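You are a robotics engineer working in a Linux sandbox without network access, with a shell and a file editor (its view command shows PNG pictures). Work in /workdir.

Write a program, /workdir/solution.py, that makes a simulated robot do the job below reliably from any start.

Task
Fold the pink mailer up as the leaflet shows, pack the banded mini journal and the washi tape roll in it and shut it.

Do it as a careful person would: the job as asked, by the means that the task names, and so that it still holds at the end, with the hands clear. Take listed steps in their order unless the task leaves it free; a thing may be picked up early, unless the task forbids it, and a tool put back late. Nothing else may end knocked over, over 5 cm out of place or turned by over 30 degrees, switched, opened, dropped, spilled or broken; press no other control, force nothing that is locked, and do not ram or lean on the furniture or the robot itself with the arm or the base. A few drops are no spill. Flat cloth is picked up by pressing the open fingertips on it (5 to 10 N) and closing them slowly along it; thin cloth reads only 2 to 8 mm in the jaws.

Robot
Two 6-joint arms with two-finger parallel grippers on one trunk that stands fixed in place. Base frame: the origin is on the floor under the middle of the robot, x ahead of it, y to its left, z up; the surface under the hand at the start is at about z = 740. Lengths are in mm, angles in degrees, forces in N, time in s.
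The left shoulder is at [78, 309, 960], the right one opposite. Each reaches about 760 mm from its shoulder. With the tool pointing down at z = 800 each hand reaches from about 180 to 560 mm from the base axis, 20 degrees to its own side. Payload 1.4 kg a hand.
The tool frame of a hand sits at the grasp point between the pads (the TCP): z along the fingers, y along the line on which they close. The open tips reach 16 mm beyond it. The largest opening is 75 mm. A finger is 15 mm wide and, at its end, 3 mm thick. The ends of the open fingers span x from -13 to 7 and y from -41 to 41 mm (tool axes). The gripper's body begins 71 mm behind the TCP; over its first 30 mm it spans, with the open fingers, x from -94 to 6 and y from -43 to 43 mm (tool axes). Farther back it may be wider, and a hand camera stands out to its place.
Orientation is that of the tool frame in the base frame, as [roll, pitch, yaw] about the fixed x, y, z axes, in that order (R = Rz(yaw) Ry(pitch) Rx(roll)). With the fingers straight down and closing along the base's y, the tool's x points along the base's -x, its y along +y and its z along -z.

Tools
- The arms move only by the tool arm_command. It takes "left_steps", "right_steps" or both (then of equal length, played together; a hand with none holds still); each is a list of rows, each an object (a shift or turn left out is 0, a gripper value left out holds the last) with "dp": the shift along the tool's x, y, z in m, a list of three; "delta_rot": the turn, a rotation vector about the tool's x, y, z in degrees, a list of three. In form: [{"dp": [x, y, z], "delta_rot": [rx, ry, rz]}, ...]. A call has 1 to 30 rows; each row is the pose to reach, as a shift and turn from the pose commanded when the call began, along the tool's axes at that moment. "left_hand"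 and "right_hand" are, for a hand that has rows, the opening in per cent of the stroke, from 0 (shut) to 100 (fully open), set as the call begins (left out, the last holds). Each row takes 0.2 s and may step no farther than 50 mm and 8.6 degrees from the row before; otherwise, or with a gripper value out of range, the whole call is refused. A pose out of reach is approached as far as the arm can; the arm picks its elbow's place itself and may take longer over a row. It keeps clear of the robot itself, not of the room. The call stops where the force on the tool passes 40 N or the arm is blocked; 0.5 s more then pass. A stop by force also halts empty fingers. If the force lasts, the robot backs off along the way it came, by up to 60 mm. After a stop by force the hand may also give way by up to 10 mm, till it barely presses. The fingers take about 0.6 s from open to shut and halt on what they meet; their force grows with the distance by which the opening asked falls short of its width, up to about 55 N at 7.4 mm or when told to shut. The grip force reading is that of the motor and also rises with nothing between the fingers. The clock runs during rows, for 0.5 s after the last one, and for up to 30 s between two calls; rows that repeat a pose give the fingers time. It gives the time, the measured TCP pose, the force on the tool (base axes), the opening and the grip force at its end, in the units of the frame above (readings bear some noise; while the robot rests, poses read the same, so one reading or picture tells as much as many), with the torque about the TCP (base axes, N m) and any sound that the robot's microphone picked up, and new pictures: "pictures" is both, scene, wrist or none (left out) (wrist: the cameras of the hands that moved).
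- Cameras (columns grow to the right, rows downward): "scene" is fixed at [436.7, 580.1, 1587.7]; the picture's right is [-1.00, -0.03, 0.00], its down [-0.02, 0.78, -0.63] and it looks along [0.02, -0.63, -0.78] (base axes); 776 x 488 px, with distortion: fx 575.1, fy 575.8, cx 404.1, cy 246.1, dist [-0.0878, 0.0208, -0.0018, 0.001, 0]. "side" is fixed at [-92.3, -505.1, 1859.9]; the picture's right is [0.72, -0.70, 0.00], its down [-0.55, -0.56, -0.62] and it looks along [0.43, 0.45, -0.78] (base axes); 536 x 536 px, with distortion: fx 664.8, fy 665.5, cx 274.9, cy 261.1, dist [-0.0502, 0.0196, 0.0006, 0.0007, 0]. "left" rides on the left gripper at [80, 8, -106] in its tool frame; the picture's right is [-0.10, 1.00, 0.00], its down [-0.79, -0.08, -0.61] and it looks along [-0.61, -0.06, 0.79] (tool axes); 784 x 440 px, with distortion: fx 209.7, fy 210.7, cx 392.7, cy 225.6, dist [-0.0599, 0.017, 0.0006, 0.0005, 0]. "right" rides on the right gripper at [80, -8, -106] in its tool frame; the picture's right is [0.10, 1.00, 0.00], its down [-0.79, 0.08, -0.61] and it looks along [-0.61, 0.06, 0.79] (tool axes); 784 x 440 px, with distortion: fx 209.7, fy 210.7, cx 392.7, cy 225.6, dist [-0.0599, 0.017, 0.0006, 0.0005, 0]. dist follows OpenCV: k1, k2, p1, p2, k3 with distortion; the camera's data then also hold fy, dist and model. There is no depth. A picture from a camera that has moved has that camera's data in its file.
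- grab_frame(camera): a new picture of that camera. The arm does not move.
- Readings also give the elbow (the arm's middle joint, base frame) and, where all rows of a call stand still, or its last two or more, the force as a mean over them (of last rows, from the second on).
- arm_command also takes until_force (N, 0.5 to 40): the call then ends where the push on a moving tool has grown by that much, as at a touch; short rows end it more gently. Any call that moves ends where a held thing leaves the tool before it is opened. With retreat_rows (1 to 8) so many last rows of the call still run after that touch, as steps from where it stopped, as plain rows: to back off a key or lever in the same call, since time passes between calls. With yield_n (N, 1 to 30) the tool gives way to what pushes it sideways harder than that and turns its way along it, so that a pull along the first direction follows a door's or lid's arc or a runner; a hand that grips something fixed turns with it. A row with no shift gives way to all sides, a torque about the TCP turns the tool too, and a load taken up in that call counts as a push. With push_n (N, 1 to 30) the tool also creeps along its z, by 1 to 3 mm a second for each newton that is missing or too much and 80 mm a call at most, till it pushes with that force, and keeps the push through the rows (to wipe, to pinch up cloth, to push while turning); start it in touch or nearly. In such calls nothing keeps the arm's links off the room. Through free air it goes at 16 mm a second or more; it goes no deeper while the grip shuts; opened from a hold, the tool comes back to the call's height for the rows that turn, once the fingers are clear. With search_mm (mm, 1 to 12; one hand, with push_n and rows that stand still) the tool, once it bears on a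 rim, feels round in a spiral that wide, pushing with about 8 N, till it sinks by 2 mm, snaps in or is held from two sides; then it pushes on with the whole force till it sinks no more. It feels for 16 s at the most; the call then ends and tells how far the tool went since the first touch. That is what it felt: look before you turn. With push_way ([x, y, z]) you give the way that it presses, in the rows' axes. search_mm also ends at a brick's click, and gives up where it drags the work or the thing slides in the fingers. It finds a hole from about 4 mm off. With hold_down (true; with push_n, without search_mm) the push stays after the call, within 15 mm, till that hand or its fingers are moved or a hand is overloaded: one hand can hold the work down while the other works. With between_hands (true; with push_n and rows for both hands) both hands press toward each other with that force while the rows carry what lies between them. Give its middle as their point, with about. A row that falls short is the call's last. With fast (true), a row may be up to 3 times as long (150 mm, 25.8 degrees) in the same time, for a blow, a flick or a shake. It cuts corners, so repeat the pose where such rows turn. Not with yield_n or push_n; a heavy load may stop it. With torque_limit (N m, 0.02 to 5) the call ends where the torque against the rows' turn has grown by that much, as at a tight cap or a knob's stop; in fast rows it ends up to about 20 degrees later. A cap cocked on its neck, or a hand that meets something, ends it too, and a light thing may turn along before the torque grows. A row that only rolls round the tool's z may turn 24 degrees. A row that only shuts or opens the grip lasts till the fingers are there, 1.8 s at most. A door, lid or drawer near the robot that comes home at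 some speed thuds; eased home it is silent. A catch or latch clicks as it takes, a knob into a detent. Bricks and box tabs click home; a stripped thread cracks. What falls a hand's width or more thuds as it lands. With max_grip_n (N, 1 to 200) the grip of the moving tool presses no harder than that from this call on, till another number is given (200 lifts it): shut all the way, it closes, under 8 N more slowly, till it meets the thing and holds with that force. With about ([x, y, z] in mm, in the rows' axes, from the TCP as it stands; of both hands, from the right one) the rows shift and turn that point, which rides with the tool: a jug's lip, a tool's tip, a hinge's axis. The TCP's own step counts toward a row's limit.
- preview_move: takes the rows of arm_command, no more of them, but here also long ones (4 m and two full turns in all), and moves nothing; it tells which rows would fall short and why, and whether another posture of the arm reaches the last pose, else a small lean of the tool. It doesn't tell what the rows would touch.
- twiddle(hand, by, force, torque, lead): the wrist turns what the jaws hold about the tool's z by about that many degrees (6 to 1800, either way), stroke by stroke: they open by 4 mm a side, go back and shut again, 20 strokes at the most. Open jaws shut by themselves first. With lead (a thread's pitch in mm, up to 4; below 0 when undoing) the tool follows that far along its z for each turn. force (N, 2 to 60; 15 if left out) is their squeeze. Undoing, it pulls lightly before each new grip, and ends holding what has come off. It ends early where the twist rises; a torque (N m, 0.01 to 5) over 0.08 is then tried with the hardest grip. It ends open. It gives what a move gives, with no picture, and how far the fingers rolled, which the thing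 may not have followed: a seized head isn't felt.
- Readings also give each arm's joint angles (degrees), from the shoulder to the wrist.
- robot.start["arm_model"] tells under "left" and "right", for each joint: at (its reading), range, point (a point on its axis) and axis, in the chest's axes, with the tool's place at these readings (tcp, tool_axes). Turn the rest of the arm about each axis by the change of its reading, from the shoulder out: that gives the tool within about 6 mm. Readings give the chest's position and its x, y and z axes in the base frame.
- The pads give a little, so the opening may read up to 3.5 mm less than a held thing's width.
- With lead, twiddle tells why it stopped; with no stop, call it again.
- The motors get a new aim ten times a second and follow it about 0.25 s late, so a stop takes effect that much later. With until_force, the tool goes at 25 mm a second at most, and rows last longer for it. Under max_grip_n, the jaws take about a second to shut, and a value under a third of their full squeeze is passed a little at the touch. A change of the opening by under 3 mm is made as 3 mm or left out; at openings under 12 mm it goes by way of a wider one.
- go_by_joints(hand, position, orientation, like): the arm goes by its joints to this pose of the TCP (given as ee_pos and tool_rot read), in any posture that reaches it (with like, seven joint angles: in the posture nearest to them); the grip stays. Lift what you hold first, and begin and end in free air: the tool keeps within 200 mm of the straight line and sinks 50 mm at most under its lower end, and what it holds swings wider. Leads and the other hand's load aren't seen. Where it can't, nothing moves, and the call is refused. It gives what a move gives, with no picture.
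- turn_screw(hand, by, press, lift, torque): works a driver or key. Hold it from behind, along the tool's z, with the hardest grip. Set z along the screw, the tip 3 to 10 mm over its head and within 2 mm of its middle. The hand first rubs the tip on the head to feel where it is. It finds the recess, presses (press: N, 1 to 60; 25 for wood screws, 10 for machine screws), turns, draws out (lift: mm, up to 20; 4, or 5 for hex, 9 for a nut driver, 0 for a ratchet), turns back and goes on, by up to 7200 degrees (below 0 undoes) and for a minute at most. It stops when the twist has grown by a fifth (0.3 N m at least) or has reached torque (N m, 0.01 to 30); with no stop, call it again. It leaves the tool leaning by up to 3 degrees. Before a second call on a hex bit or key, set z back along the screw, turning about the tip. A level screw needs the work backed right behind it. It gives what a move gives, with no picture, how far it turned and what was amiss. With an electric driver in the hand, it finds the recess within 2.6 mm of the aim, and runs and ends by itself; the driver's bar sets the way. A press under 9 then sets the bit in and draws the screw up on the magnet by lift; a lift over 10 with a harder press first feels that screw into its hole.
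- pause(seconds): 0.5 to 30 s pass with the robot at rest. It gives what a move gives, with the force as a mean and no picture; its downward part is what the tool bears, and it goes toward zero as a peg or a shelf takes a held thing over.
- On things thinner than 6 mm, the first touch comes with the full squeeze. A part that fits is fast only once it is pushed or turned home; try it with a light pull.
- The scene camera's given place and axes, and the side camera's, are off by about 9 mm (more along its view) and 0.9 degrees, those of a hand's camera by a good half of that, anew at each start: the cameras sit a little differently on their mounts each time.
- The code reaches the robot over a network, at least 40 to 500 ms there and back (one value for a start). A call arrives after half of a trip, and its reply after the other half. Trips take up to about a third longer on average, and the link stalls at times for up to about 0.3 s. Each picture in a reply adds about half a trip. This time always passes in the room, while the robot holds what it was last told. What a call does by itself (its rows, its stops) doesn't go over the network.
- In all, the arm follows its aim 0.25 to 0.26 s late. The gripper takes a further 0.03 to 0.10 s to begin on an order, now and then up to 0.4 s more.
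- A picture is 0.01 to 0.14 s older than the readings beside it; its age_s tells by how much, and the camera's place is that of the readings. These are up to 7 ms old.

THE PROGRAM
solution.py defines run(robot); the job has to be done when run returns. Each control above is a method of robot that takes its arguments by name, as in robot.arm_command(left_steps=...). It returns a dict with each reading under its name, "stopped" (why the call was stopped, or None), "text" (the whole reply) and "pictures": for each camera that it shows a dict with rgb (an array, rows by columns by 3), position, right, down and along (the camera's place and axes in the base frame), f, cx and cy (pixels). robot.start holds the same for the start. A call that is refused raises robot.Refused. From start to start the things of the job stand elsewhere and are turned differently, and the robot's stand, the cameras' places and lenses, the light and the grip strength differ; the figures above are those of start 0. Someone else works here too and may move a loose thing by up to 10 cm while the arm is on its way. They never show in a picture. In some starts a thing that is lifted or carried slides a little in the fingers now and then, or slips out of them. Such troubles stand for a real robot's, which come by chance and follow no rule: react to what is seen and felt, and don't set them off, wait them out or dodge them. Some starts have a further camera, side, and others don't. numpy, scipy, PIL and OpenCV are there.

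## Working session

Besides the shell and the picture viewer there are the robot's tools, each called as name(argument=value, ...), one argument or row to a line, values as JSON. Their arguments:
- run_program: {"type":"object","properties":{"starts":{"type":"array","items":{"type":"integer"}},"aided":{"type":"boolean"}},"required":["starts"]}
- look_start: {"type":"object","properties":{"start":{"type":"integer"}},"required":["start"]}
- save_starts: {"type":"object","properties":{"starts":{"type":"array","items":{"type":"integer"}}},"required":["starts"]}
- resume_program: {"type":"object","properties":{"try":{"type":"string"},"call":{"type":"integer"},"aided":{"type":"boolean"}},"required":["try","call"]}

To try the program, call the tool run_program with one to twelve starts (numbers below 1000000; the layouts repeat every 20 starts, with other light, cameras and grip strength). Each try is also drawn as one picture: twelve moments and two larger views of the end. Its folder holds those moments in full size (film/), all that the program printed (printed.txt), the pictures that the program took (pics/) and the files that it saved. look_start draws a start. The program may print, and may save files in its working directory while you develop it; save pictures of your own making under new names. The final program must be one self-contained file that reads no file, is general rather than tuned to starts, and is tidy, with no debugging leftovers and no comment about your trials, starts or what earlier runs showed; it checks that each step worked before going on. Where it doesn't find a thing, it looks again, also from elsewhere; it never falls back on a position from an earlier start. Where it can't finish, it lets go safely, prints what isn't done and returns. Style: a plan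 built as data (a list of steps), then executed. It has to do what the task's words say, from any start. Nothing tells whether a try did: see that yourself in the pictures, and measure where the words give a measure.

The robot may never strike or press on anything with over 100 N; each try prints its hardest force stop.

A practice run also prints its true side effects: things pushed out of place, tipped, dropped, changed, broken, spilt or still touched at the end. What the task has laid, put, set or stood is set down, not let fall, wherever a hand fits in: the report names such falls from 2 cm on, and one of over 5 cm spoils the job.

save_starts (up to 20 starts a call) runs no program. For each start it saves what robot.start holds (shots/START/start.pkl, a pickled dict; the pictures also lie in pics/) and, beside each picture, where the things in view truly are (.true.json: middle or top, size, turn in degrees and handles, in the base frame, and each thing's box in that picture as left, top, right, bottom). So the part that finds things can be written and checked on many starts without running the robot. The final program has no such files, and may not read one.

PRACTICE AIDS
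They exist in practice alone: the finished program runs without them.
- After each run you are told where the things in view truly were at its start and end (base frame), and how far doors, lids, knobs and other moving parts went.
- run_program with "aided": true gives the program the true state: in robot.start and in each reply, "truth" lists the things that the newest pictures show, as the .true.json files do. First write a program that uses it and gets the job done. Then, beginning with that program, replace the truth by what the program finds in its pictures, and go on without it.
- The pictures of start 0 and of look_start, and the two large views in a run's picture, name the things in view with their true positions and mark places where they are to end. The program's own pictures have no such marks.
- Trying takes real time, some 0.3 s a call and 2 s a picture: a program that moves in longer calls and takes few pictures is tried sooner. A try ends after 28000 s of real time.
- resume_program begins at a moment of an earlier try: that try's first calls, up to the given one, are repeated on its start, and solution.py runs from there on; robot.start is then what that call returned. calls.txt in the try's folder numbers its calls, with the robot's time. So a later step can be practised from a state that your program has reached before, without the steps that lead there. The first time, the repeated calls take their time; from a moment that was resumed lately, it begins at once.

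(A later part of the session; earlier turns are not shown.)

View /workdir/v/all1.png

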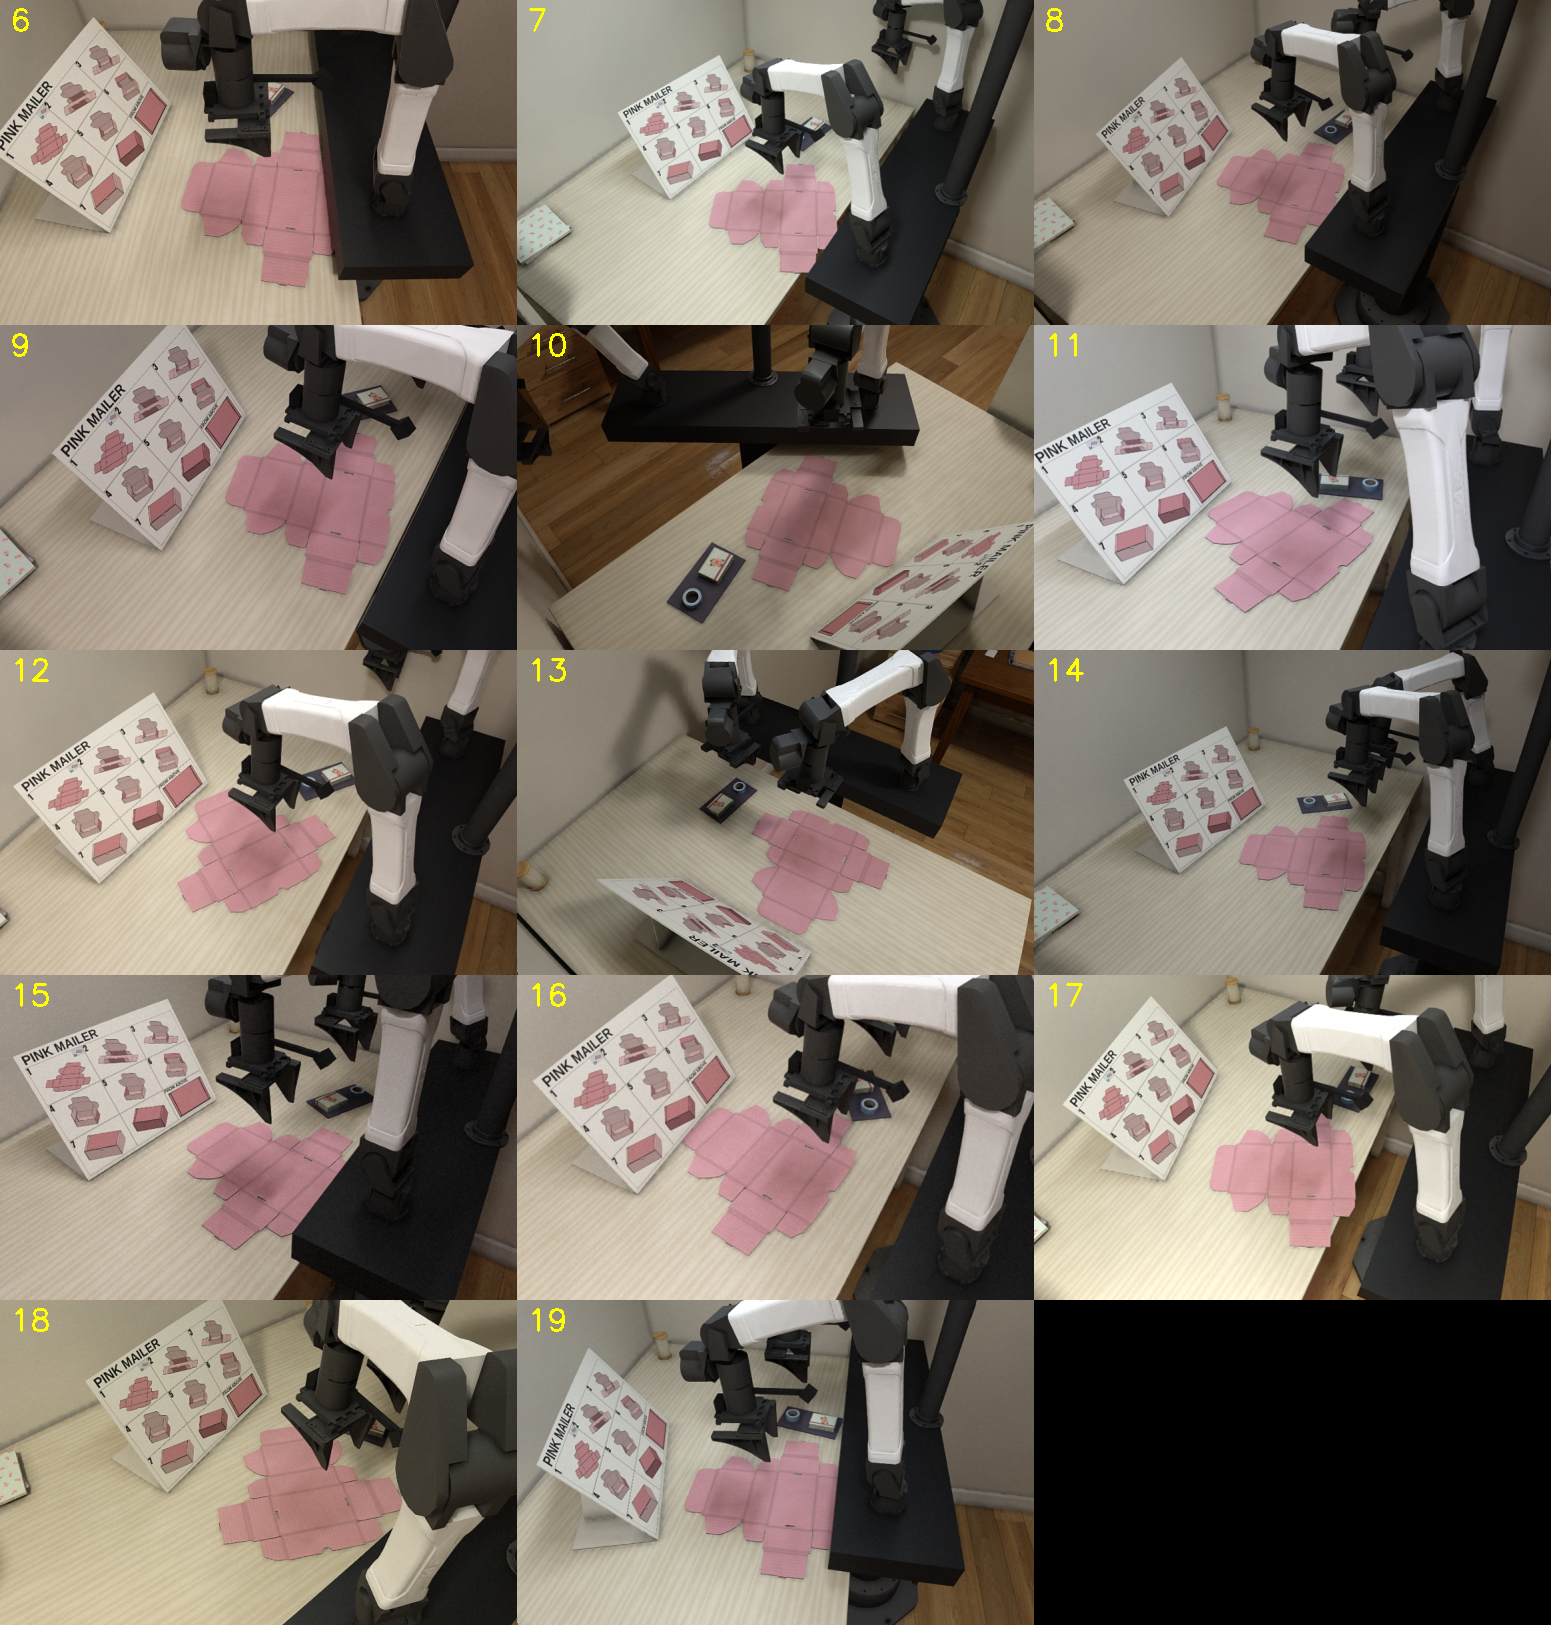

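View /workdir/v/leaf.png

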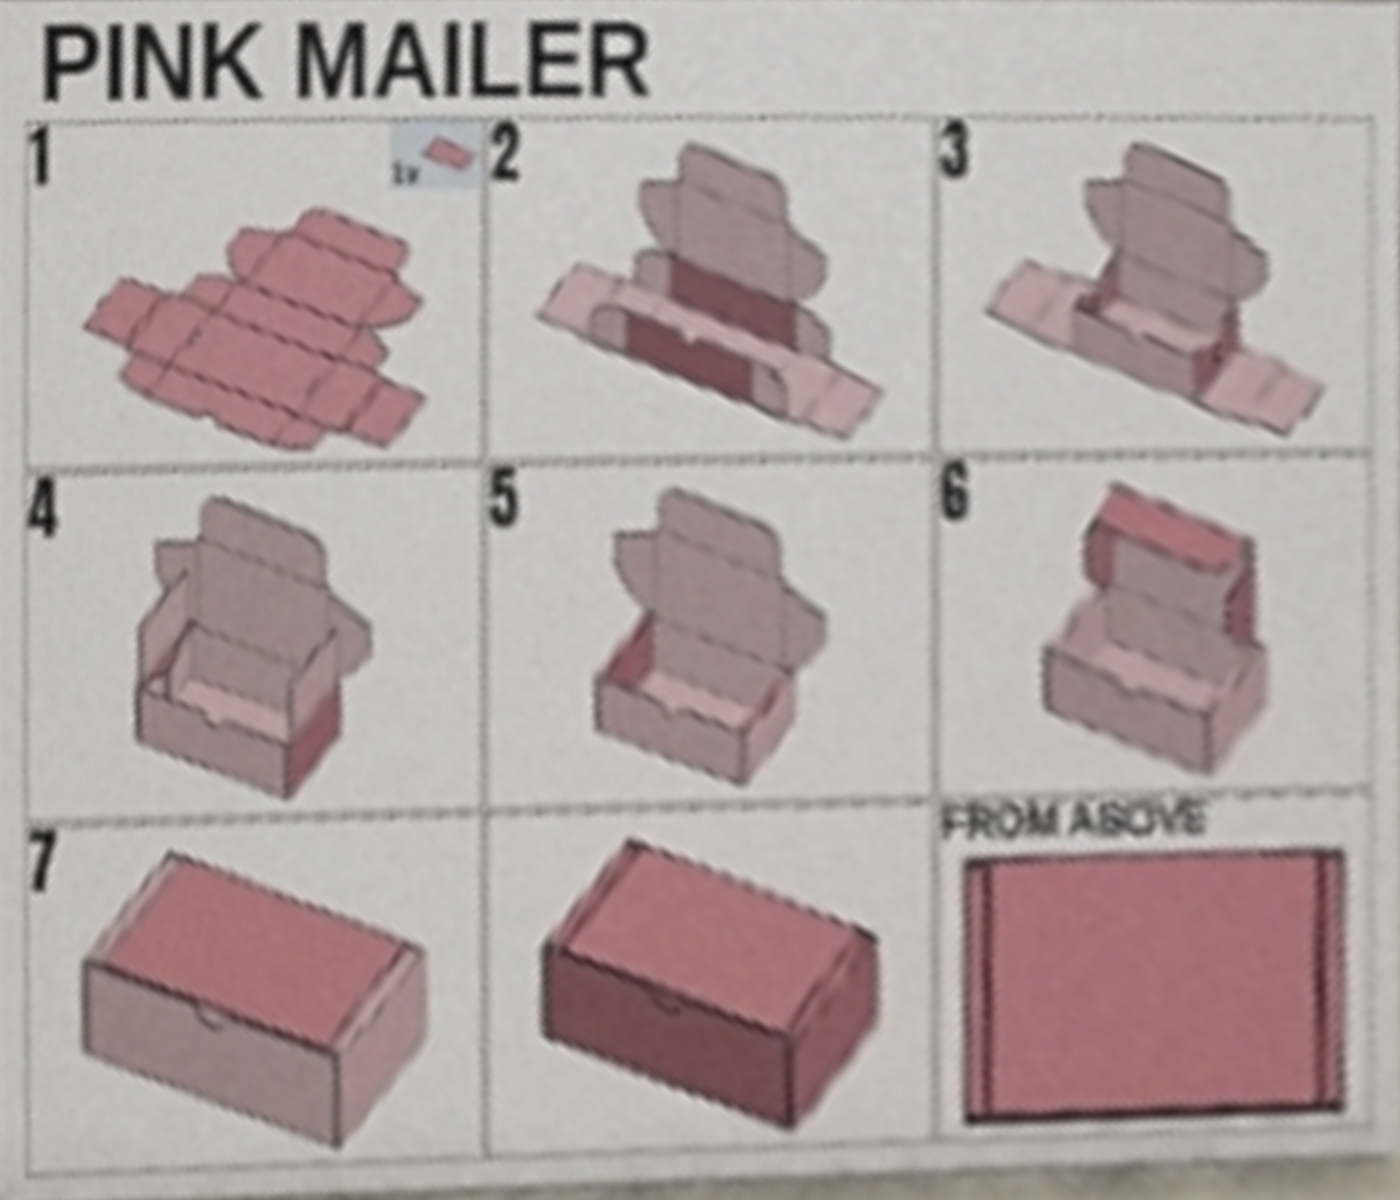

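```bash
cd /workdir; cat > geo.py <<'E'
import json,pickle,numpy as np,collections
acc=collections.defaultdict(lambda: collections.defaultdict(list))
for s in range(20):
    T={}
    for c in ('scene','side','left','right'):
        for t in json.load(open(f'/workdir/shots/{s}/pics/000_{c}.true.json'))['things']: T[t['name']]=t
    m=T['pink mailer']; a=np.radians(m['yaw']); R=np.array([[np.cos(a),-np.sin(a),0],[np.sin(a),np.cos(a),0],[0,0,1]]); c=np.array(m['centre']); c[2]=740
    for n,t in T.items():
        if n.startswith('pink'):
            for k in ('centre','pivot','top'):
                if k in t: acc[n][k].append(R.T@(np.array(t[k])-c))
            if 'handles' in t: acc[n]['h'].append(R.T@(np.array(t['handles'][0])-c))
            if 'axis' in t: acc[n]['axis'].append(R.T@np.array(t['axis'])); acc[n]['now'].append([t['now']]); acc[n]['so'].append(t['shut_open'])
np.set_printoptions(precision=1,suppress=True)
for n,d in sorted(acc.items()):
    print(n,len(list(d.values())[0]),{k:np.mean(v,0).round(1).tolist() for k,v in d.items()}, 'now range', np.ptp(d['now']) if 'now' in d else '')
E
python3 geo.py
```

```text
pink mailer 20 {'centre': [0.0, 0.0, 1.0]} now range 
pink mailer back wall 20 {'centre': [0.0, 80.6, 1.0], 'pivot': [0.0, 51.5, 1.0], 'axis': [1.0, 0.0, 0.0], 'now': [0.0], 'so': [90.0, 0.0]} now range 0.0
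pink mailer front wall 19 {'centre': [0.2, -80.1, 1.1], 'pivot': [0.1, -51.5, 1.1], 'axis': [-1.0, -0.0, 0.0], 'now': [0.0], 'so': [90.0, 0.0]} now range 0.0
pink mailer inside 20 {'top': [0.0, 4.0, 3.0]} now range 
pink mailer left back ear 17 {'centre': [-107.4, 78.8, 1.1], 'pivot': [-85.0, 81.1, 1.1], 'h': [-124.4, 75.1, 1.1], 'axis': [-0.0, 1.0, 0.0], 'now': [0.0], 'so': [90.0, 0.0]} now range 0.0
pink mailer left front ear 18 {'centre': [-107.4, -79.1, 1.1], 'pivot': [-84.8, -81.3, 1.1], 'h': [-124.4, -75.3, 1.1], 'axis': [-0.0, 1.0, 0.0], 'now': [0.0], 'so': [90.0, 0.0]} now range 0.0
pink mailer left inner wall 11 {'centre': [-181.3, -0.1, 1.0], 'pivot': [-153.1, 0.1, 1.0], 'h': [-202.3, -0.1, 1.0], 'axis': [-0.0, 1.0, 0.0], 'now': [0.0], 'so': [90.0, 0.0]} now range 0.0
pink mailer left lid wing 7 {'centre': [-98.3, 159.7, 1.0], 'pivot': [-77.3, 157.8, 1.0], 'h': [-118.3, 170.0, 1.0], 'axis': [-0.0, 1.0, 0.0], 'now': [0.0], 'so': [90.0, 0.0]} now range 0.0
pink mailer left outer wall 19 {'centre': [-117.5, 0.0, 1.1], 'pivot': [-88.2, -0.1, 1.1], 'axis': [-0.0, 1.0, 0.0], 'now': [0.0], 'so': [90.0, 0.0]} now range 0.0
pink mailer left wall top 20 {'centre': [-149.9, -0.0, 1.0], 'pivot': [-146.2, -0.0, 1.0], 'axis': [-0.0, 1.0, 0.0], 'now': [0.0], 'so': [90.0, 0.0]} now range 0.0
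pink mailer lid 11 {'centre': [-0.1, 159.6, 1.0], 'pivot': [-0.1, 109.5, 1.0], 'axis': [1.0, 0.0, 0.0], 'now': [0.0], 'so': [90.0, 0.0]} now range 0.0
pink mailer right back ear 14 {'centre': [107.5, 79.1, 1.1], 'pivot': [85.0, 81.4, 1.1], 'h': [124.4, 75.3, 1.1], 'axis': [0.0, -1.0, 0.0], 'now': [0.0], 'so': [90.0, 0.0]} now range 0.0
pink mailer right front ear 17 {'centre': [107.5, -79.2, 1.1], 'pivot': [84.9, -81.4, 1.1], 'h': [124.5, -75.3, 1.1], 'axis': [0.0, -1.0, 0.0], 'now': [0.0], 'so': [90.0, 0.0]} now range 0.0
pink mailer right inner wall 15 {'centre': [181.4, 0.1, 1.1], 'pivot': [153.1, 0.0, 1.1], 'h': [202.3, 0.1, 1.1], 'axis': [0.0, -1.0, 0.0], 'now': [0.0], 'so': [90.0, 0.0]} now range 0.0
pink mailer right lid wing 4 {'centre': [98.0, 159.9, 1.0], 'pivot': [76.8, 158.3, 1.0], 'h': [118.1, 170.2, 1.0], 'axis': [0.0, -1.0, 0.0], 'now': [0.0], 'so': [90.0, 0.0]} now range 0.0
pink mailer right outer wall 20 {'centre': [117.5, 0.1, 1.0], 'pivot': [88.5, -0.1, 1.0], 'axis': [0.0, -1.0, 0.0], 'now': [0.0], 'so': [90.0, 0.0]} now range 0.0
pink mailer right wall top 16 {'centre': [149.8, -0.0, 1.1], 'pivot': [146.2, -0.0, 1.1], 'axis': [0.0, -1.0, 0.0], 'now': [0.0], 'so': [90.0, 0.0]} now range 0.0
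pink mailer tuck flap 1 {'centre': [-1.3, 235.3, 1.0], 'pivot': [-1.0, 209.5, 1.0], 'h': [-1.4, 252.5, 1.0], 'axis': [1.0, 0.0, 0.0], 'now': [0.0], 'so': [90.0, 0.0]} now range 0.0
```

look_start(
  start=3,
)

```text
time: 0.0
left_ee_pos: [271.6, -6.4, 954.0]
left_tool_rot: [-179.2, -0.3, 179.8]
left_contact_force: [0.3, 0.2, 1.0]
left_torque: [-0.01, -0.01, 0.01]
left_width: 74.9
left_finger_force: 0.1
left_joint angles: [49.8, 28.3, 0.0, 75.1, 76.2, 89.3, 49.7]
left_elbow: [154.2, 189.0, 1191.9]
right_ee_pos: [308.9, -289.5, 1004.8]
right_tool_rot: [179.6, 0.2, 180.0]
right_contact_force: [-0.1, 0.4, -0.7]
right_torque: [-0.02, -0.01, -0.01]
right_width: 74.9
right_finger_force: 0.0
right_joint angles: [1.8, 4.6, 0.0, 94.1, 81.1, 89.6, 1.8]
right_elbow: [100.9, -299.0, 1223.1]
chest position: [0.0, -0.1, 960.1]
chest axes: [[1.0, 0.0, 0.0], [0.0, 1.0, 0.0], [0.0, 0.0, 1.0]]
pictures: runs/002_start3/pics/000_scene.png, runs/002_start3/pics/000_right.png, runs/002_start3/pics/000_left.png, runs/002_start3/pics/000_side.png
```

```bash
cd /workdir; cat > common.py <<'E'
import json,pickle,numpy as np,cv2
def truth(s):
    T={}
    for c in ('scene','side','left','right'):
        try:
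            for t in json.load(open(f'/workdir/shots/{s}/pics/000_{c}.true.json'))['things']: T[t['name']]=t
        except FileNotFoundError: pass
    return T
def start(s): return pickle.load(open(f'/workdir/shots/{s}/start.pkl','rb'))
def project(p,P):
    P=np.asarray(P,float); d=P-np.asarray(p['position'])
    z=d@np.asarray(p['along']); x=d@np.asarray(p['right'])/z; y=d@np.asarray(p['down'])/z
    k1,k2,p1,p2,k3=p['dist']; r2=x*x+y*y; g=1+k1*r2+k2*r2*r2+k3*r2**3
    xd=x*g+2*p1*x*y+p2*(r2+2*x*x); yd=y*g+p1*(r2+2*y*y)+2*p2*x*y
    return np.stack([p['f']*xd+p['cx'],p['fy']*yd+p['cy']],-1)
E
cat > rect.py <<'E'
from common import *
S=3.0
xs=np.arange(-240,240,1/S); ys=np.arange(290,-140,-1/S)
X,Y=np.meshgrid(xs,ys)
out=[]
for s in range(20):
    T=truth(s); d=start(s); m=T['pink mailer']; a=np.radians(m['yaw'])
    P=np.stack([m['centre'][0]+X*np.cos(a)-Y*np.sin(a),m['centre'][1]+X*np.sin(a)+Y*np.cos(a),X*0+742],-1)
    for c in ('scene','side'):
        p=d['pictures'][c]; uv=project(p,P).astype(np.float32)
        im=cv2.remap(p['rgb'],uv[...,0],uv[...,1],cv2.INTER_CUBIC)
        out.append(im)
def pk(im):
    f=im.astype(np.float32)+1; return np.clip((f[...,0]+f[...,2]-2*f[...,1])/f.sum(-1)*6+0.2,0,1)
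ref=cv2.GaussianBlur(pk(out[0]),(0,0),3)
al=[]
for i,im in enumerate(out):
    W=np.eye(3,dtype=np.float32)
    try:
        g=pk(im)
        cc,W=cv2.findTransformECC(cv2.GaussianBlur(ref,(0,0),12),cv2.GaussianBlur(g,(0,0),12),W,cv2.MOTION_HOMOGRAPHY,(3,40,1e-5),None,1)
        cc,W=cv2.findTransformECC(ref,cv2.GaussianBlur(g,(0,0),3),W,cv2.MOTION_HOMOGRAPHY,(3,40,1e-5),None,1)
    except Exception as e: print(i,'fail'); continue
    print(i,round(cc,3))
    if cc>0.9:
        w=cv2.warpPerspective(im,W,im.shape[1::-1],flags=cv2.INTER_CUBIC+cv2.WARP_INVERSE_MAP).astype(np.float32)
        al.append((w/np.median(w[700:900,600:800].reshape(-1,3),0)*[190,130,140],W))
med=np.median(np.array([a[0] for a in al]),0)
Wm=np.mean([a[1] for a in al],0)
med=cv2.warpPerspective(med,Wm,med.shape[1::-1])
cv2.imwrite('v/blank_raw.png',np.clip(med,0,255).astype(np.uint8)[...,::-1])
E
timeout 550 python3 rect.py | tr '\n' ';'
```

```text
(no output)
```

```bash
cd /workdir; sed -i 's/^S=3.0/S=2.0/; s/,3)/,2)/g; s/(0,0),12/(0,0),8/g; s/w\[700:900,600:800\]/w[500:600,400:560]/; s/(3,40,1e-5)/(3,15,1e-4)/g' rect.py; sed -i 's/reshape(-1,2),0)/reshape(-1,3),0)/; s/np.eye(3,dtype/np.eye(3,dtype/' rect.py; cat rect.py | tail -18; time timeout 550 python3 -u rect.py | tr '\n' ';'
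```

```text
    f=im.astype(np.float32)+1; return np.clip((f[...,0]+f[...,2]-2*f[...,1])/f.sum(-1)*6+0.2,0,1)
ref=cv2.GaussianBlur(pk(out[0]),(0,0),2)
al=[]
for i,im in enumerate(out):
    W=np.eye(3,dtype=np.float32)
    try:
        g=pk(im)
        cc,W=cv2.findTransformECC(cv2.GaussianBlur(ref,(0,0),8),cv2.GaussianBlur(g,(0,0),8),W,cv2.MOTION_HOMOGRAPHY,(3,15,1e-4),None,1)
        cc,W=cv2.findTransformECC(ref,cv2.GaussianBlur(g,(0,0),2),W,cv2.MOTION_HOMOGRAPHY,(3,15,1e-4),None,1)
    except Exception as e: print(i,'fail'); continue
    print(i,round(cc,2))
    if cc>0.9:
        w=cv2.warpPerspective(im,W,im.shape[1::-1],flags=cv2.INTER_CUBIC+cv2.WARP_INVERSE_MAP).astype(np.float32)
        al.append((w/np.median(w[500:600,400:560].reshape(-1,3),0)*[190,130,140],W))
med=np.median(np.array([a[0] for a in al]),0)
Wm=np.mean([a[1] for a in al],0)
med=cv2.warpPerspective(med,Wm,med.shape[1::-1])
cv2.imwrite('v/blank_raw.png',np.clip(med,0,255).astype(np.uint8)[...,::-1])
0 1.0;1 0.78;2 0.95;3 0.88;4 0.92;5 0.96;6 0.99;7 0.98;8 0.99;9 0.98;10 0.95;11 0.85;12 0.95;13 0.92;14 0.98;15 0.96;16 0.99;17 0.99;18 0.96;19 0.99;20 0.95;21 0.72;22 0.98;23 0.97;24 0.91;25 0.96;26 0.98;27 0.98;28 0.98;29 0.98;30 0.95;31 0.98;32 0.95;33 0.94;34 0.93;35 0.85;36 0.94;37 0.95;38 0.98;39 0.89;
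real	0m26.794s
user	0m28.303s
sys	0m3.207s
```

```bash
cd /workdir; python3 -c "
import cv2,numpy as np
im=cv2.imread('v/blank_raw.png'); im=cv2.resize(im,None,fx=1.6,fy=1.6,interpolation=cv2.INTER_CUBIC); S=3.2
im=np.clip((im.astype(float)-128)*1.6+128,0,255).astype(np.uint8)
o=im.copy()
for x in range(-240,241,20):
    u=int((x+240)*S); cv2.line(o,(u,0),(u,im.shape[0]),(255,0,0),1); cv2.putText(im,str(x),(u-14,14),0,0.4,(0,0,0),1)
for y in range(-140,291,20):
    v=int((290-y)*S); cv2.line(o,(0,v),(im.shape[1],v),(255,0,0),1); cv2.putText(im,str(y),(0,v+4),0,0.4,(0,0,0),1)
cv2.imwrite('v/blank.png',cv2.addWeighted(im,0.85,o,0.15,0))
"
```

```text
(no output)
```

View /workdir/v/blank.png

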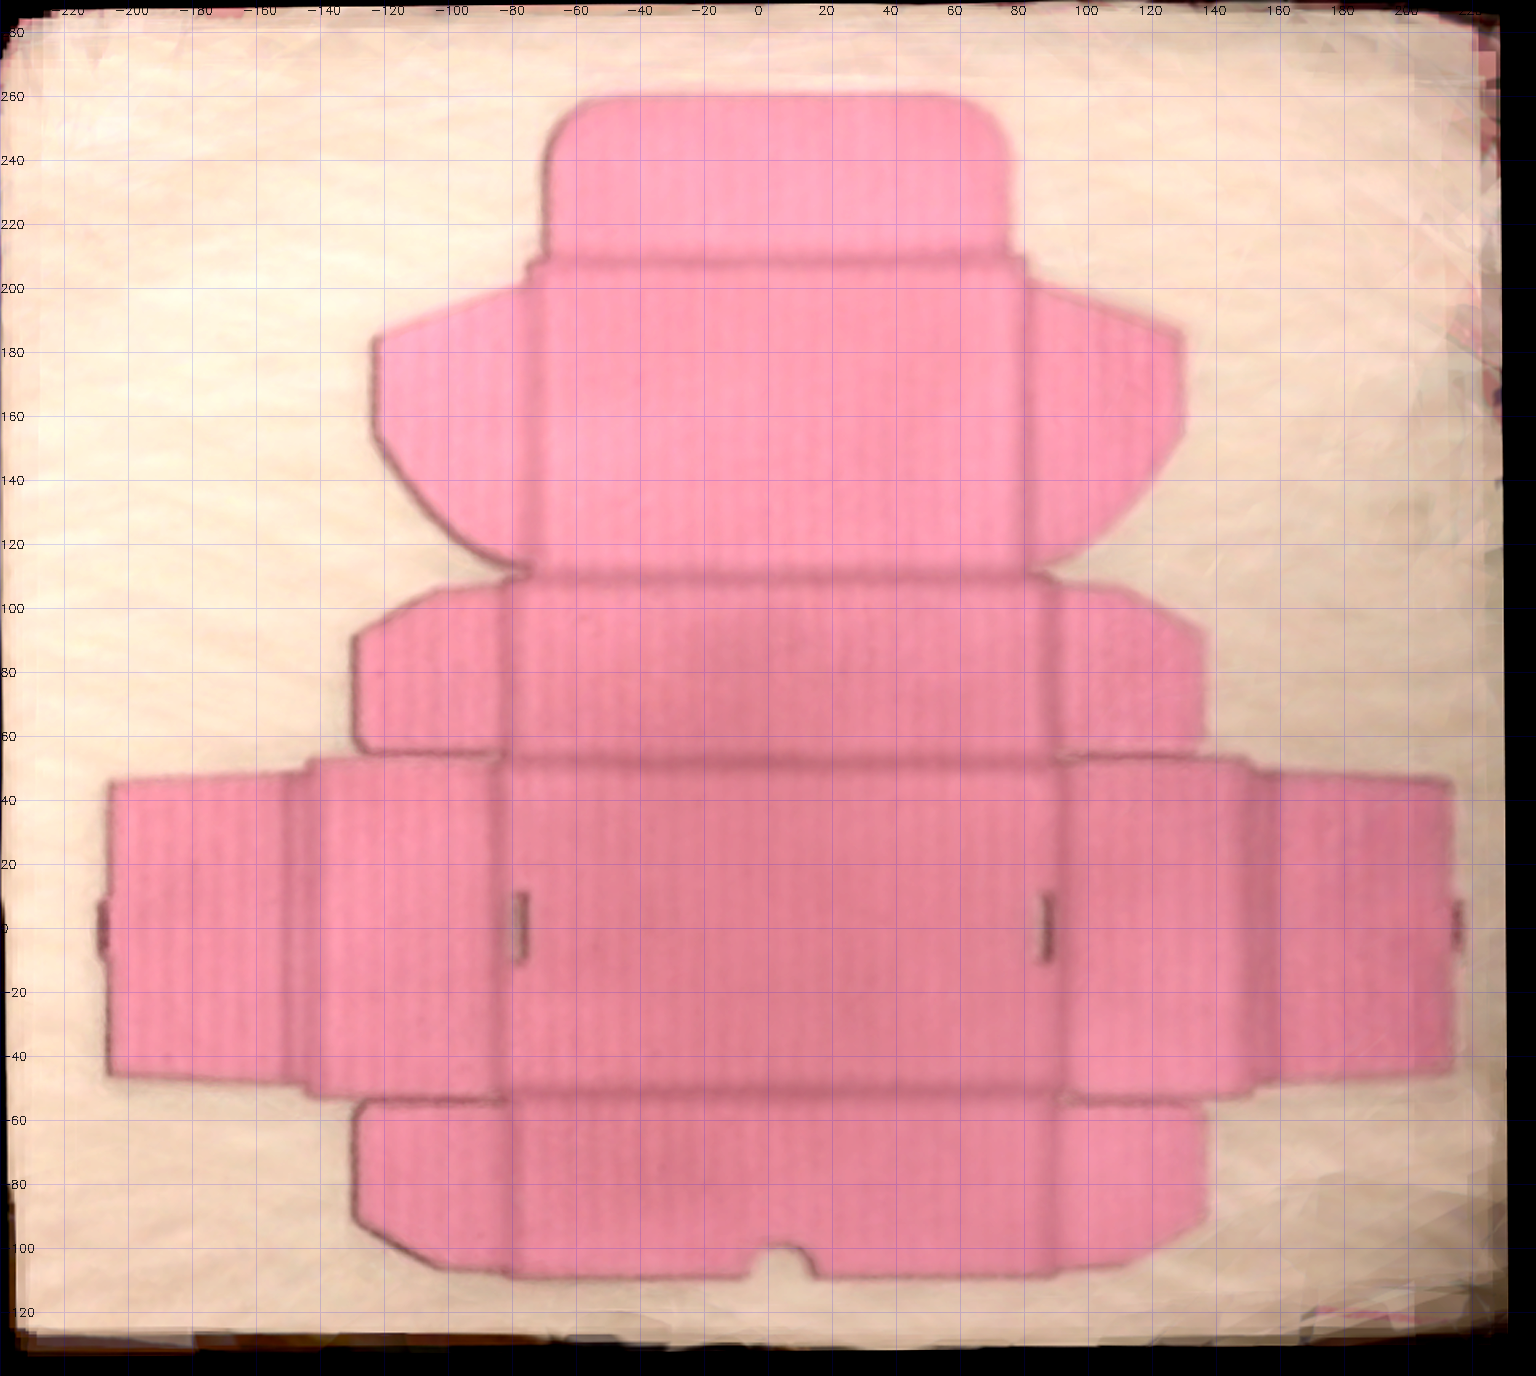

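```bash
cd /workdir; which gcc g++ cc clang; python3 --version
cat > kin.py <<'E'
from common import *
from scipy.spatial.transform import Rotation as Rot
for s in (0,3):
  d=start(s)
  for h in ('left','right'):
    m=d['arm_model'][h]
    ax=np.array(m['axis']); pt=np.array(m['point']); q=np.array(m['at'])
    # unwind to zero
    P=pt.copy(); A=ax.copy(); tcp=np.array(m['tcp']); T=np.array(m['tool_axes'])
    tgt=np.array([0,0,0,90,90,90,0])
    for i in range(7):
        if i==2: continue
        R=Rot.from_rotvec(A[i]/np.linalg.norm(A[i])*np.radians(tgt[i]-q[i])).as_matrix()
        for j in range(i+1,7): P[j]=P[i]+R@(P[j]-P[i]); A[j]=R@A[j]
        tcp=P[i]+R@(tcp-P[i]); T=T@R.T
    np.set_printoptions(precision=2,suppress=True)
    print(h); print(np.c_[P,A]); print(tcp, T.round(3).tolist())
E
python3 kin.py
```

```text
Python 3.13.15
left
[[ 60.   300.   -40.9    0.     0.    -1.  ]
 [ 80.04 300.01   0.    -0.     1.     0.  ]
 [ 80.04 300.01   0.     0.     0.     0.  ]
 [ 79.95 299.96 263.98  -0.     1.     0.  ]
 [324.98 300.01 323.97  -0.     1.     0.  ]
 [364.46 299.98 250.02   1.     0.    -0.  ]
 [325.   299.98 214.66  -0.     0.     1.  ]]
[280.98 299.95  83.68] [[-1.0, -0.0, -0.0], [-0.0, 1.0, -0.0], [0.0, -0.0, -1.0]]
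right
[[  60.   -300.    -40.9     0.      0.      1.  ]
 [  80.02 -299.94   -0.     -0.      1.      0.  ]
 [  80.02 -299.94   -0.      0.      0.      0.  ]
 [  79.98 -299.93  264.04   -0.      1.     -0.  ]
 [ 324.95 -300.    323.99   -0.      1.     -0.  ]
 [ 364.52 -299.97  250.05   -1.     -0.     -0.  ]
 [ 325.04 -300.02  214.69    0.      0.     -1.  ]]
[ 281.06 -300.02   83.68] [[-1.0, 0.0, -0.0], [0.0, 1.0, 0.0], [0.0, 0.0, -1.0]]
left
[[ 60.   300.   -40.9    0.     0.    -1.  ]
 [ 80.01 299.99   0.     0.     1.     0.  ]
 [ 80.01 299.99   0.     0.     0.     0.  ]
 [ 79.98 299.94 263.99   0.     1.     0.  ]
 [325.   299.94 324.06   0.     1.    -0.  ]
 [364.45 299.99 249.99   1.     0.     0.  ]
 [325.   300.04 214.75  -0.    -0.     1.  ]]
[280.92 300.01  83.69] [[-1.0, 0.0, -0.0], [0.0, 1.0, 0.0], [0.0, 0.0, -1.0]]
right
[[  60.   -300.    -40.9     0.      0.      1.  ]
 [  80.01 -299.95    0.      0.      1.      0.  ]
 [  80.01 -299.95    0.      0.      0.      0.  ]
 [  80.04 -300.03  264.05    0.      1.     -0.  ]
 [ 325.03 -300.04  323.95    0.      1.     -0.  ]
 [ 364.51 -300.02  250.02   -1.      0.      0.  ]
 [ 324.98 -299.99  214.65    0.      0.     -1.  ]]
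[ 280.97 -300.     83.68] [[-1.0, 0.0, -0.0], [0.0, 1.0, 0.0], [0.0, 0.0, -1.0]]which: no gcc in (/usr/local/sbin:/usr/local/bin:/usr/sbin:/usr/bin:/sbin:/bin)
which: no g++ in (/usr/local/sbin:/usr/local/bin:/usr/sbin:/usr/bin:/sbin:/bin)
which: no cc in (/usr/local/sbin:/usr/local/bin:/usr/sbin:/usr/bin:/sbin:/bin)
which: no clang in (/usr/local/sbin:/usr/local/bin:/usr/sbin:/usr/bin:/sbin:/bin)
```

```bash
cd /workdir; cat > lib0.py <<'E'
import numpy as np, cv2, pickle, json
from scipy.spatial.transform import Rotation as Rot
np.set_printoptions(precision=1, suppress=True, linewidth=200)
def rv(v): return Rot.from_rotvec(np.radians(np.asarray(v,float))).as_matrix()
def logr(R): return np.degrees(Rot.from_matrix(R).as_rotvec())
def pose(p,R):
    T=np.eye(4); T[:3,:3]=R; T[:3,3]=p; return T
DOWN=np.diag([-1.,1,-1])
Q0=np.array([0,0,90,90,90,0.]); QLO=np.array([-148,-88,2,-88,2,-118.]); QHI=np.array([173,118,175,88,178,118.])
def chain(h):
    s=1 if h=='left' else -1
    P=np.array([[60,0,-40.9],[80,0,0],[80,0,264],[325,0,324],[364.5,0,250],[325,0,214.7],[281,0,83.7]])+[0,300*s,960]
    A=np.array([[0,0,-s],[0,1,0],[0,1,0],[0,1,0],[s,0,0],[0,0,s]],float)
    return P,A
def fk(h,q,full=False):
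    P,A=chain(h); R=np.eye(3); t=np.zeros(3); ps=[];ax=[]
    for i in range(6):
        ps.append(R@P[i]+t); ax.append(R@A[i])
        a=np.radians(q[i]-Q0[i]); K=np.array([[0,-A[i,2],A[i,1]],[A[i,2],0,-A[i,0]],[-A[i,1],A[i,0],0]])
        Ri=np.eye(3)+np.sin(a)*K+(1-np.cos(a))*K@K
        t=t+R@(P[i]-Ri@P[i]); R=R@Ri
    T=pose(R@P[6]+t,R@DOWN)
    if not full: return T
    ps=np.array(ps);ax=np.array(ax)
    J=np.vstack([np.cross(ax,T[:3,3]-ps).T*np.pi/180,ax.T])
    return T,J,ps
def ik(h,T,q=None,n=40):
    q=np.array([0,30,80,70,90,0.]) if q is None else np.array(q,float)
    for _ in range(n):
        C,J,_p=fk(h,q,True); e=np.r_[T[:3,3]-C[:3,3],logr(T[:3,:3]@C[:3,:3].T)]
        if np.abs(e).max()<1e-2: break
        W=np.r_[1,1,1,3,3,3][:,None]
        d=np.linalg.solve((W*J).T@(W*J)+0.05*np.eye(6),(W*J).T@(W[:,0]*e)); q=q+d*min(1,25/np.abs(d).max())
        q=np.clip(q,QLO,QHI)
    return q,np.linalg.norm(e[:3]),np.linalg.norm(e[3:])
E
cat > explib.py <<'E'
class Bot:
    def __init__(s,robot,cmd=None):
        s.r=robot; s.last=robot.start; s.log=[]; s.n=0
        s.cmd={h:s.meas(h) for h in ('left','right')}
        if cmd=='down':
            for h in s.cmd: s.cmd[h][:3,:3]=DOWN
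        elif cmd: s.cmd=cmd
    def meas(s,h,r=None):
        r=r or s.last
        return pose(r[h+'_ee_pos'],Rot.from_euler('xyz',r[h+'_tool_rot'],degrees=True).as_matrix())
    def q(s,h): return np.delete(np.array(s.last[h+'_joint angles']),2)
    def path(s,h,Ts,step,astep):
        out=[];C=s.cmd[h]
        for T in Ts:
            w=logr(C[:3,:3].T@T[:3,:3]); d=T[:3,3]-C[:3,3]
            n=max(1,int(np.ceil(max(np.linalg.norm(d)/step,np.linalg.norm(w)/astep))))
            out+=[pose(C[:3,3]+d*k/n,C[:3,:3]@rv(w*k/n)) for k in range(1,n+1)]; C=T
        return out
    def go(s,left=None,right=None,step=30,astep=7,hold=0,tag='',quiet=False,**kw):
        P={}
        for h,T in (('left',left),('right',right)):
            if T is not None: P[h]=s.path(h,T if isinstance(T,list) else [T],step,astep)
        n=max(len(p) for p in P.values())+hold
        for h in P: P[h]+=[P[h][-1]]*(n-len(P[h]))
        pics=kw.pop('pictures',None)
        for i in range(0,n,30):
            a=dict(kw)
            for h in P:
                Ci=np.linalg.inv(s.cmd[h]); rows=[]
                for T in P[h][i:i+30]:
                    D=Ci@T; rows.append({'dp':(D[:3,3]/1000).tolist(),'delta_rot':logr(D[:3,:3]).tolist()})
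                a[h+'_steps']=rows
            if pics and i+30>=n: a['pictures']=pics
            s.last=s.r.arm_command(**a); s.n+=1
            for h in P: s.cmd[h]=P[h][i:i+30][-1].copy()
            s.log.append((tag,{h:s.cmd[h].copy() for h in s.cmd},s.last))
            if s.last['stopped']: break
        if not quiet:
            for h in P:
                M=s.meas(h); C=s.cmd[h]
                print(s.n,tag,h,'cmd',C[:3,3],'err',M[:3,3]-C[:3,3],logr(M[:3,:3]@C[:3,:3].T),'F',np.array(s.last[h+'_contact_force']),'w',s.last[h+'_width'],s.last['stopped'] or '')
        return s.last
    def grab(s,c,tag=''):
        r=s.r.grab_frame(camera=c); s.n+=1; s.log.append((tag,{h:s.cmd[h].copy() for h in s.cmd},r)); return r
    def save(s): pickle.dump(s.log,open('log.pkl','wb'))
def things(r):
    t=r.get('truth'); 
    if isinstance(t,dict): t=t.get('things',t)
    return {x['name']:x for x in t}
E
cat > e1.py <<'E'
def run(robot):
    b=Bot(robot,'down')
    print(type(robot.start['truth']), str(robot.start['truth'])[:300])
    print([a for a in dir(robot) if not a.startswith('_')])
    r=b.go(left=b.cmd['left'],right=b.cmd['right'])
    print(r['text']); print(list(r.keys()))
    b.go(left=pose([350,200,900],DOWN),right=pose([350,-50,900],DOWN),pictures='both',tag='a')
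    b.go(left=pose([350,70,860],rv([0,0,-90])@DOWN),right=pose([350,-70,860],rv([0,0,90])@DOWN),pictures='both',tag='b')
    print(b.last['text'])
    b.save()
E
cat lib0.py explib.py e1.py > solution.py
python3 - <<'E'
exec(open('/workdir/lib0.py').read())
print(fk('left',[-25.39, 5.67, 93.06, 80.91, 90.95, -25.41]))
for T in (pose([350,70,860],rv([0,0,-90])@DOWN),pose([350,70,760],rv([0,0,90])@DOWN),pose([250,200,760],DOWN)):
    print(ik('left',T))
E
```

```text
[[  -1.     0.    -0.   284.8]
 [   0.     1.     0.   430.6]
 [   0.     0.    -1.  1004.6]
 [   0.     0.     0.     1. ]]
(array([ 43.4,  32.2,  90.8,  57. ,  90. , -46.6]), np.float64(0.00046498217370331596), np.float64(0.00025867863019314537))
(array([ 32.6,  33.8, 115.2,  31. ,  90. , 118. ]), np.float64(3.524878054323344), np.float64(4.640439785520304))
(array([ 23.1,  20.2, 138.9,  20.9,  90. ,  23.1]), np.float64(0.0022814166213603456), np.float64(0.001148148942785915))
```

```bash
cd /workdir; cat > e1.py <<'E'
def run(robot):
    b=Bot(robot,'down')
    print(type(robot.start['truth']), str(robot.start['truth'])[:300])
    print([a for a in dir(robot) if not a.startswith('_')])
    r=b.go(left=b.cmd['left'],right=b.cmd['right'])
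    print(r['text']); print(list(r.keys()))
    b.go(left=pose([380,150,860],DOWN),right=pose([380,-50,860],DOWN),pictures='both',tag='a')
    b.go(left=pose([380,80,830],rv([0,0,-90])@DOWN),right=pose([380,-90,830],DOWN),pictures='both',tag='b')
    b.go(left=pose([380,30,800],rv([-35,0,0])@rv([0,0,-90])@DOWN),right=pose([380,-90,800],DOWN),pictures='wrist',tag='c')
    b.go(left=b.cmd['left'],right=pose([380,-90,800],rv([0,0,-90])@DOWN),pictures='wrist',tag='d',right_hand=60)
    b.go(left=b.cmd['left'],right=pose([380,-90,800],rv([0,0,-90])@DOWN),pictures='wrist',tag='d',right_hand=0,left_hand=0,hold=3)
    print(b.last['text'])
    b.save()
E
cat lib0.py explib.py e1.py > solution.py
```

```text
(no output)
```

run_program(
  starts=[0],
  aided=true,
)

```text
start 0: the program ran to its end; ended at 17 s after 6 calls; force stops 0; side effects: none; picture: runs/003_start0/film.png
truly, at the start (base frame, mm): pink mailer middle [390.0, 70.0, 741.0], turned -108.0 degrees; banded mini journal middle [508.0, -229.0, 752.0], turned -5.0 degrees; pink mailer inside top [394.0, 69.0, 743.0], turned -108.0 degrees; washi tape roll middle [495.0, -323.0, 752.0], turned 171.0 degrees; order board middle [503.0, -269.0, 742.0], turned -9.0 degrees; pink mailer right inner wall middle [333.0, -102.0, 741.0], turned to -0.0 degrees (shut 90.0, open 0.0); pink mailer right wall top middle [343.0, -72.0, 741.0], turned to -0.0 degrees (shut 90.0, open 0.0); pink mailer right back ear middle [431.0, -57.0, 741.0], turned to 0.0 degrees (shut 90.0, open 0.0); pink mailer right outer wall middle [353.0, -42.0, 741.0], turned to -0.0 degrees (shut 90.0, open 0.0); pink mailer right lid wing middle [511.0, -73.0, 741.0], turned to 0.0 degrees (shut 90.0, open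 0.0); pink mailer right front ear middle [281.0, -7.0, 741.0], turned to -0.0 degrees (shut 90.0, open 0.0); pink mailer left front ear middle [349.0, 197.0, 741.0], turned to -0.0 degrees (shut 90.0, open 0.0); pink mailer back wall middle [467.0, 45.0, 741.0], turned to -0.0 degrees (shut 90.0, open 0.0); pink mailer left inner wall middle [447.0, 242.0, 741.0], turned to -0.0 degrees (shut 90.0, open 0.0); pink mailer lid middle [542.0, 20.0, 741.0], turned to -0.0 degrees (shut 90.0, open 0.0); pink mailer left wall top middle [437.0, 212.0, 741.0], turned to -0.0 degrees (shut 90.0, open 0.0)
truly, at the end (base frame, mm): pink mailer middle [390.0, 70.0, 741.0], turned -108.0 degrees; banded mini journal middle [508.0, -229.0, 752.0], turned -5.0 degrees; pink mailer inside top [394.0, 69.0, 743.0], turned -108.0 degrees; washi tape roll middle [495.0, -323.0, 752.0], turned 171.0 degrees; pink mailer right wall top middle [343.0, -72.0, 741.0], turned to -0.0 degrees (shut 90.0, open 0.0); pink mailer right inner wall middle [333.0, -102.0, 741.0], turned to -0.0 degrees (shut 90.0, open 0.0); pink mailer right outer wall middle [353.0, -42.0, 741.0], turned to -0.0 degrees (shut 90.0, open 0.0); pink mailer right back ear middle [431.0, -57.0, 741.0], turned to 0.0 degrees (shut 90.0, open 0.0); pink mailer front wall middle [314.0, 95.0, 741.0], turned to 0.0 degrees (shut 90.0, open 0.0); pink mailer back wall middle [467.0, 45.0, 741.0], turned to -0.0 degrees (shut 90.0, open 0.0); pink mailer right front ear middle [281.0, -7.0, 741.0], turned to -0.0 degrees (shut 90.0, open 0.0); pink mailer right lid wing middle [511.0, -73.0, 741.0], turned to 0.0 degrees (shut 90.0, open 0.0); pink mailer left outer wall middle [427.0, 181.0, 741.0], turned to -0.0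 degrees (shut 90.0, open 0.0); pink mailer left front ear middle [349.0, 197.0, 741.0], turned to -0.0 degrees (shut 90.0, open 0.0); pink mailer left back ear middle [499.0, 147.0, 741.0], turned to 0.0 degrees (shut 90.0, open 0.0); pink mailer lid middle [542.0, 20.0, 741.0], turned to -0.0 degrees (shut 90.0, open 0.0)
truly, parts that move: pink mailer right inner wall turns from 90 (shut) to 0 (open) degrees: -0 at the start, -0 to -0 on the way, -0 at the end; pink mailer right wall top turns from 90 (shut) to 0 (open) degrees: -0 at the start, -0 to -0 on the way, -0 at the end; pink mailer right back ear turns from 90 (shut) to 0 (open) degrees: 0 at the start, 0 to 0 on the way, 0 at the end; pink mailer right outer wall turns from 90 (shut) to 0 (open) degrees: -0 at the start, -0 to -0 on the way, -0 at the end; pink mailer right lid wing turns from 90 (shut) to 0 (open) degrees: 0 at the start, 0 to 0 on the way, 0 at the end; pink mailer right front ear turns from 90 (shut) to 0 (open) degrees: -0 at the start, -0 to -0 on the way, -0 at the end; pink mailer left front ear turns from 90 (shut) to 0 (open) degrees: -0 at the start, -0 to -0 on the way, -0 at the end; pink mailer back wall turns from 90 (shut) to 0 (open) degrees: -0 at the start, -0 to -0 on the way, -0 at the end
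 [90.0, -150.0]
right joints allow a turn about the tool's z of: [110.0, -130.0]
chest position: [0.1, -0.1, 959.8]
chest axes: [[1.0, 0.0, 0.0], [0.0, 1.0, 0.0], [0.0, 0.0, 1.0]]
['stopped', 'text', 'time', 'left_ee_pos', 'left_tool_rot', 'left_contact_force', 'left_mean force', 'left_torque', 'left_width', 'left_finger_force', 'left_joint angles', 'left_elbow', 'right_ee_pos', 'right_tool_rot', 'right_contact_force', 'right_mean force', 'right_torque', 'right_width', 'right_finger_force', 'right_joint angles', 'right_elbow', "left joints allow a turn about the tool's z of", "right joints allow a turn about the tool's z of", 'chest position', 'chest axes', 'truth', 'pictures']
2 a left cmd [380. 150. 860.] err [-1.5  0.3 -4.4] [ 0.3  0.6 -0.1] F [-4.9  2.1 -0.7] w 75.1 
2 a right cmd [380. -50. 860.] err [-1.9  0.9  3.2] [ 0.8  0.1 -0. ] F [-1.2 -1.1 -0.5] w 75.1 
3 b left cmd [380.  80. 830.] err [-1.5  4.6 -5.5] [1.2 0.3 0.3] F [-3.9  3.8  0.2] w 75.1 
3 b right cmd [380. -90. 830.] err [-2.1  2.9  0. ] [ 0.6  0.4 -0.1] F [ 1.5  0.1 -0.7] w 75.1 
4 c left cmd [380.  30. 800.] err [-2.5  4.4 -9.9] [1.4 0.3 0.1] F [ 1.5 -0.8  0.1] w 75.1 
4 c right cmd [380. -90. 800.] err [-1.   3.4  2.8] [ 0.9 -0.2 -0.1] F [-0.3  0.1  1.8] w 75.1 
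5 d left cmd [380.  30. 800.] err [ -2.6   4.4 -10. ] [1.5 0.3 0.1] F [ 1.5  0.  -0.1] w 75.1 
5 d right cmd [380. -90. 800.] err [ 0.8  0.6 -1.2] [0.3 0.1 0.1] F [ 4.9  2.7 -1.5] w 44.9 
6 d left cmd [380.  30. 800.] err [-2.5  4.7 -9.7] [ 1.2  0.3 -0.1] F [0.6 0.3 0.1] w 0.0 
6 d right cmd [380. -90. 800.] err [-0.2 -0.1 -1.1] [0.3 0.1 0. ] F [ 0.7  0.3 -0.2] w 0.0 
time: 16.6
left_ee_pos: [377.5, 34.7, 790.3]
left_tool_rot: [-179.6, 33.8, 90.1]
left_contact_force: [0.6, 0.3, 0.1]
left_mean force: [0.29, -0.36, -0.53]
left_torque: [-0.04, 0.0, 0.0]
left_width: 0.0
left_finger_force: 41.5
left_joint angles: [33.3, 32.3, 0.0, 110.9, 16.9, 62.1, -51.7]
left_elbow: [195.0, 211.0, 1182.9]
right_ee_pos: [379.8, -90.1, 798.9]
right_tool_rot: [-179.9, -0.3, 90.0]
right_contact_force: [0.7, 0.3, -0.2]
right_mean force: [1.24, 0.64, -0.36]
right_torque: [0.03, -0.01, 0.02]
right_width: 0.0
right_finger_force: 41.6
right_joint angles: [27.3, 30.9, 0.0, 108.7, 40.4, 89.7, 117.3]
right_elbow: [198.1, -228.8, 1186.1]
left joints allow a turn about the tool's z of: [60.0, -180.0]
right joints allow a turn about the tool's z of: [0.0, -150.0]
chest position: [0.1, -0.1, 959.8]
chest axes: [[1.0, 0.0, 0.0], [0.0, 1.0, 0.0], [0.0, 0.0, 1.0]]
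```

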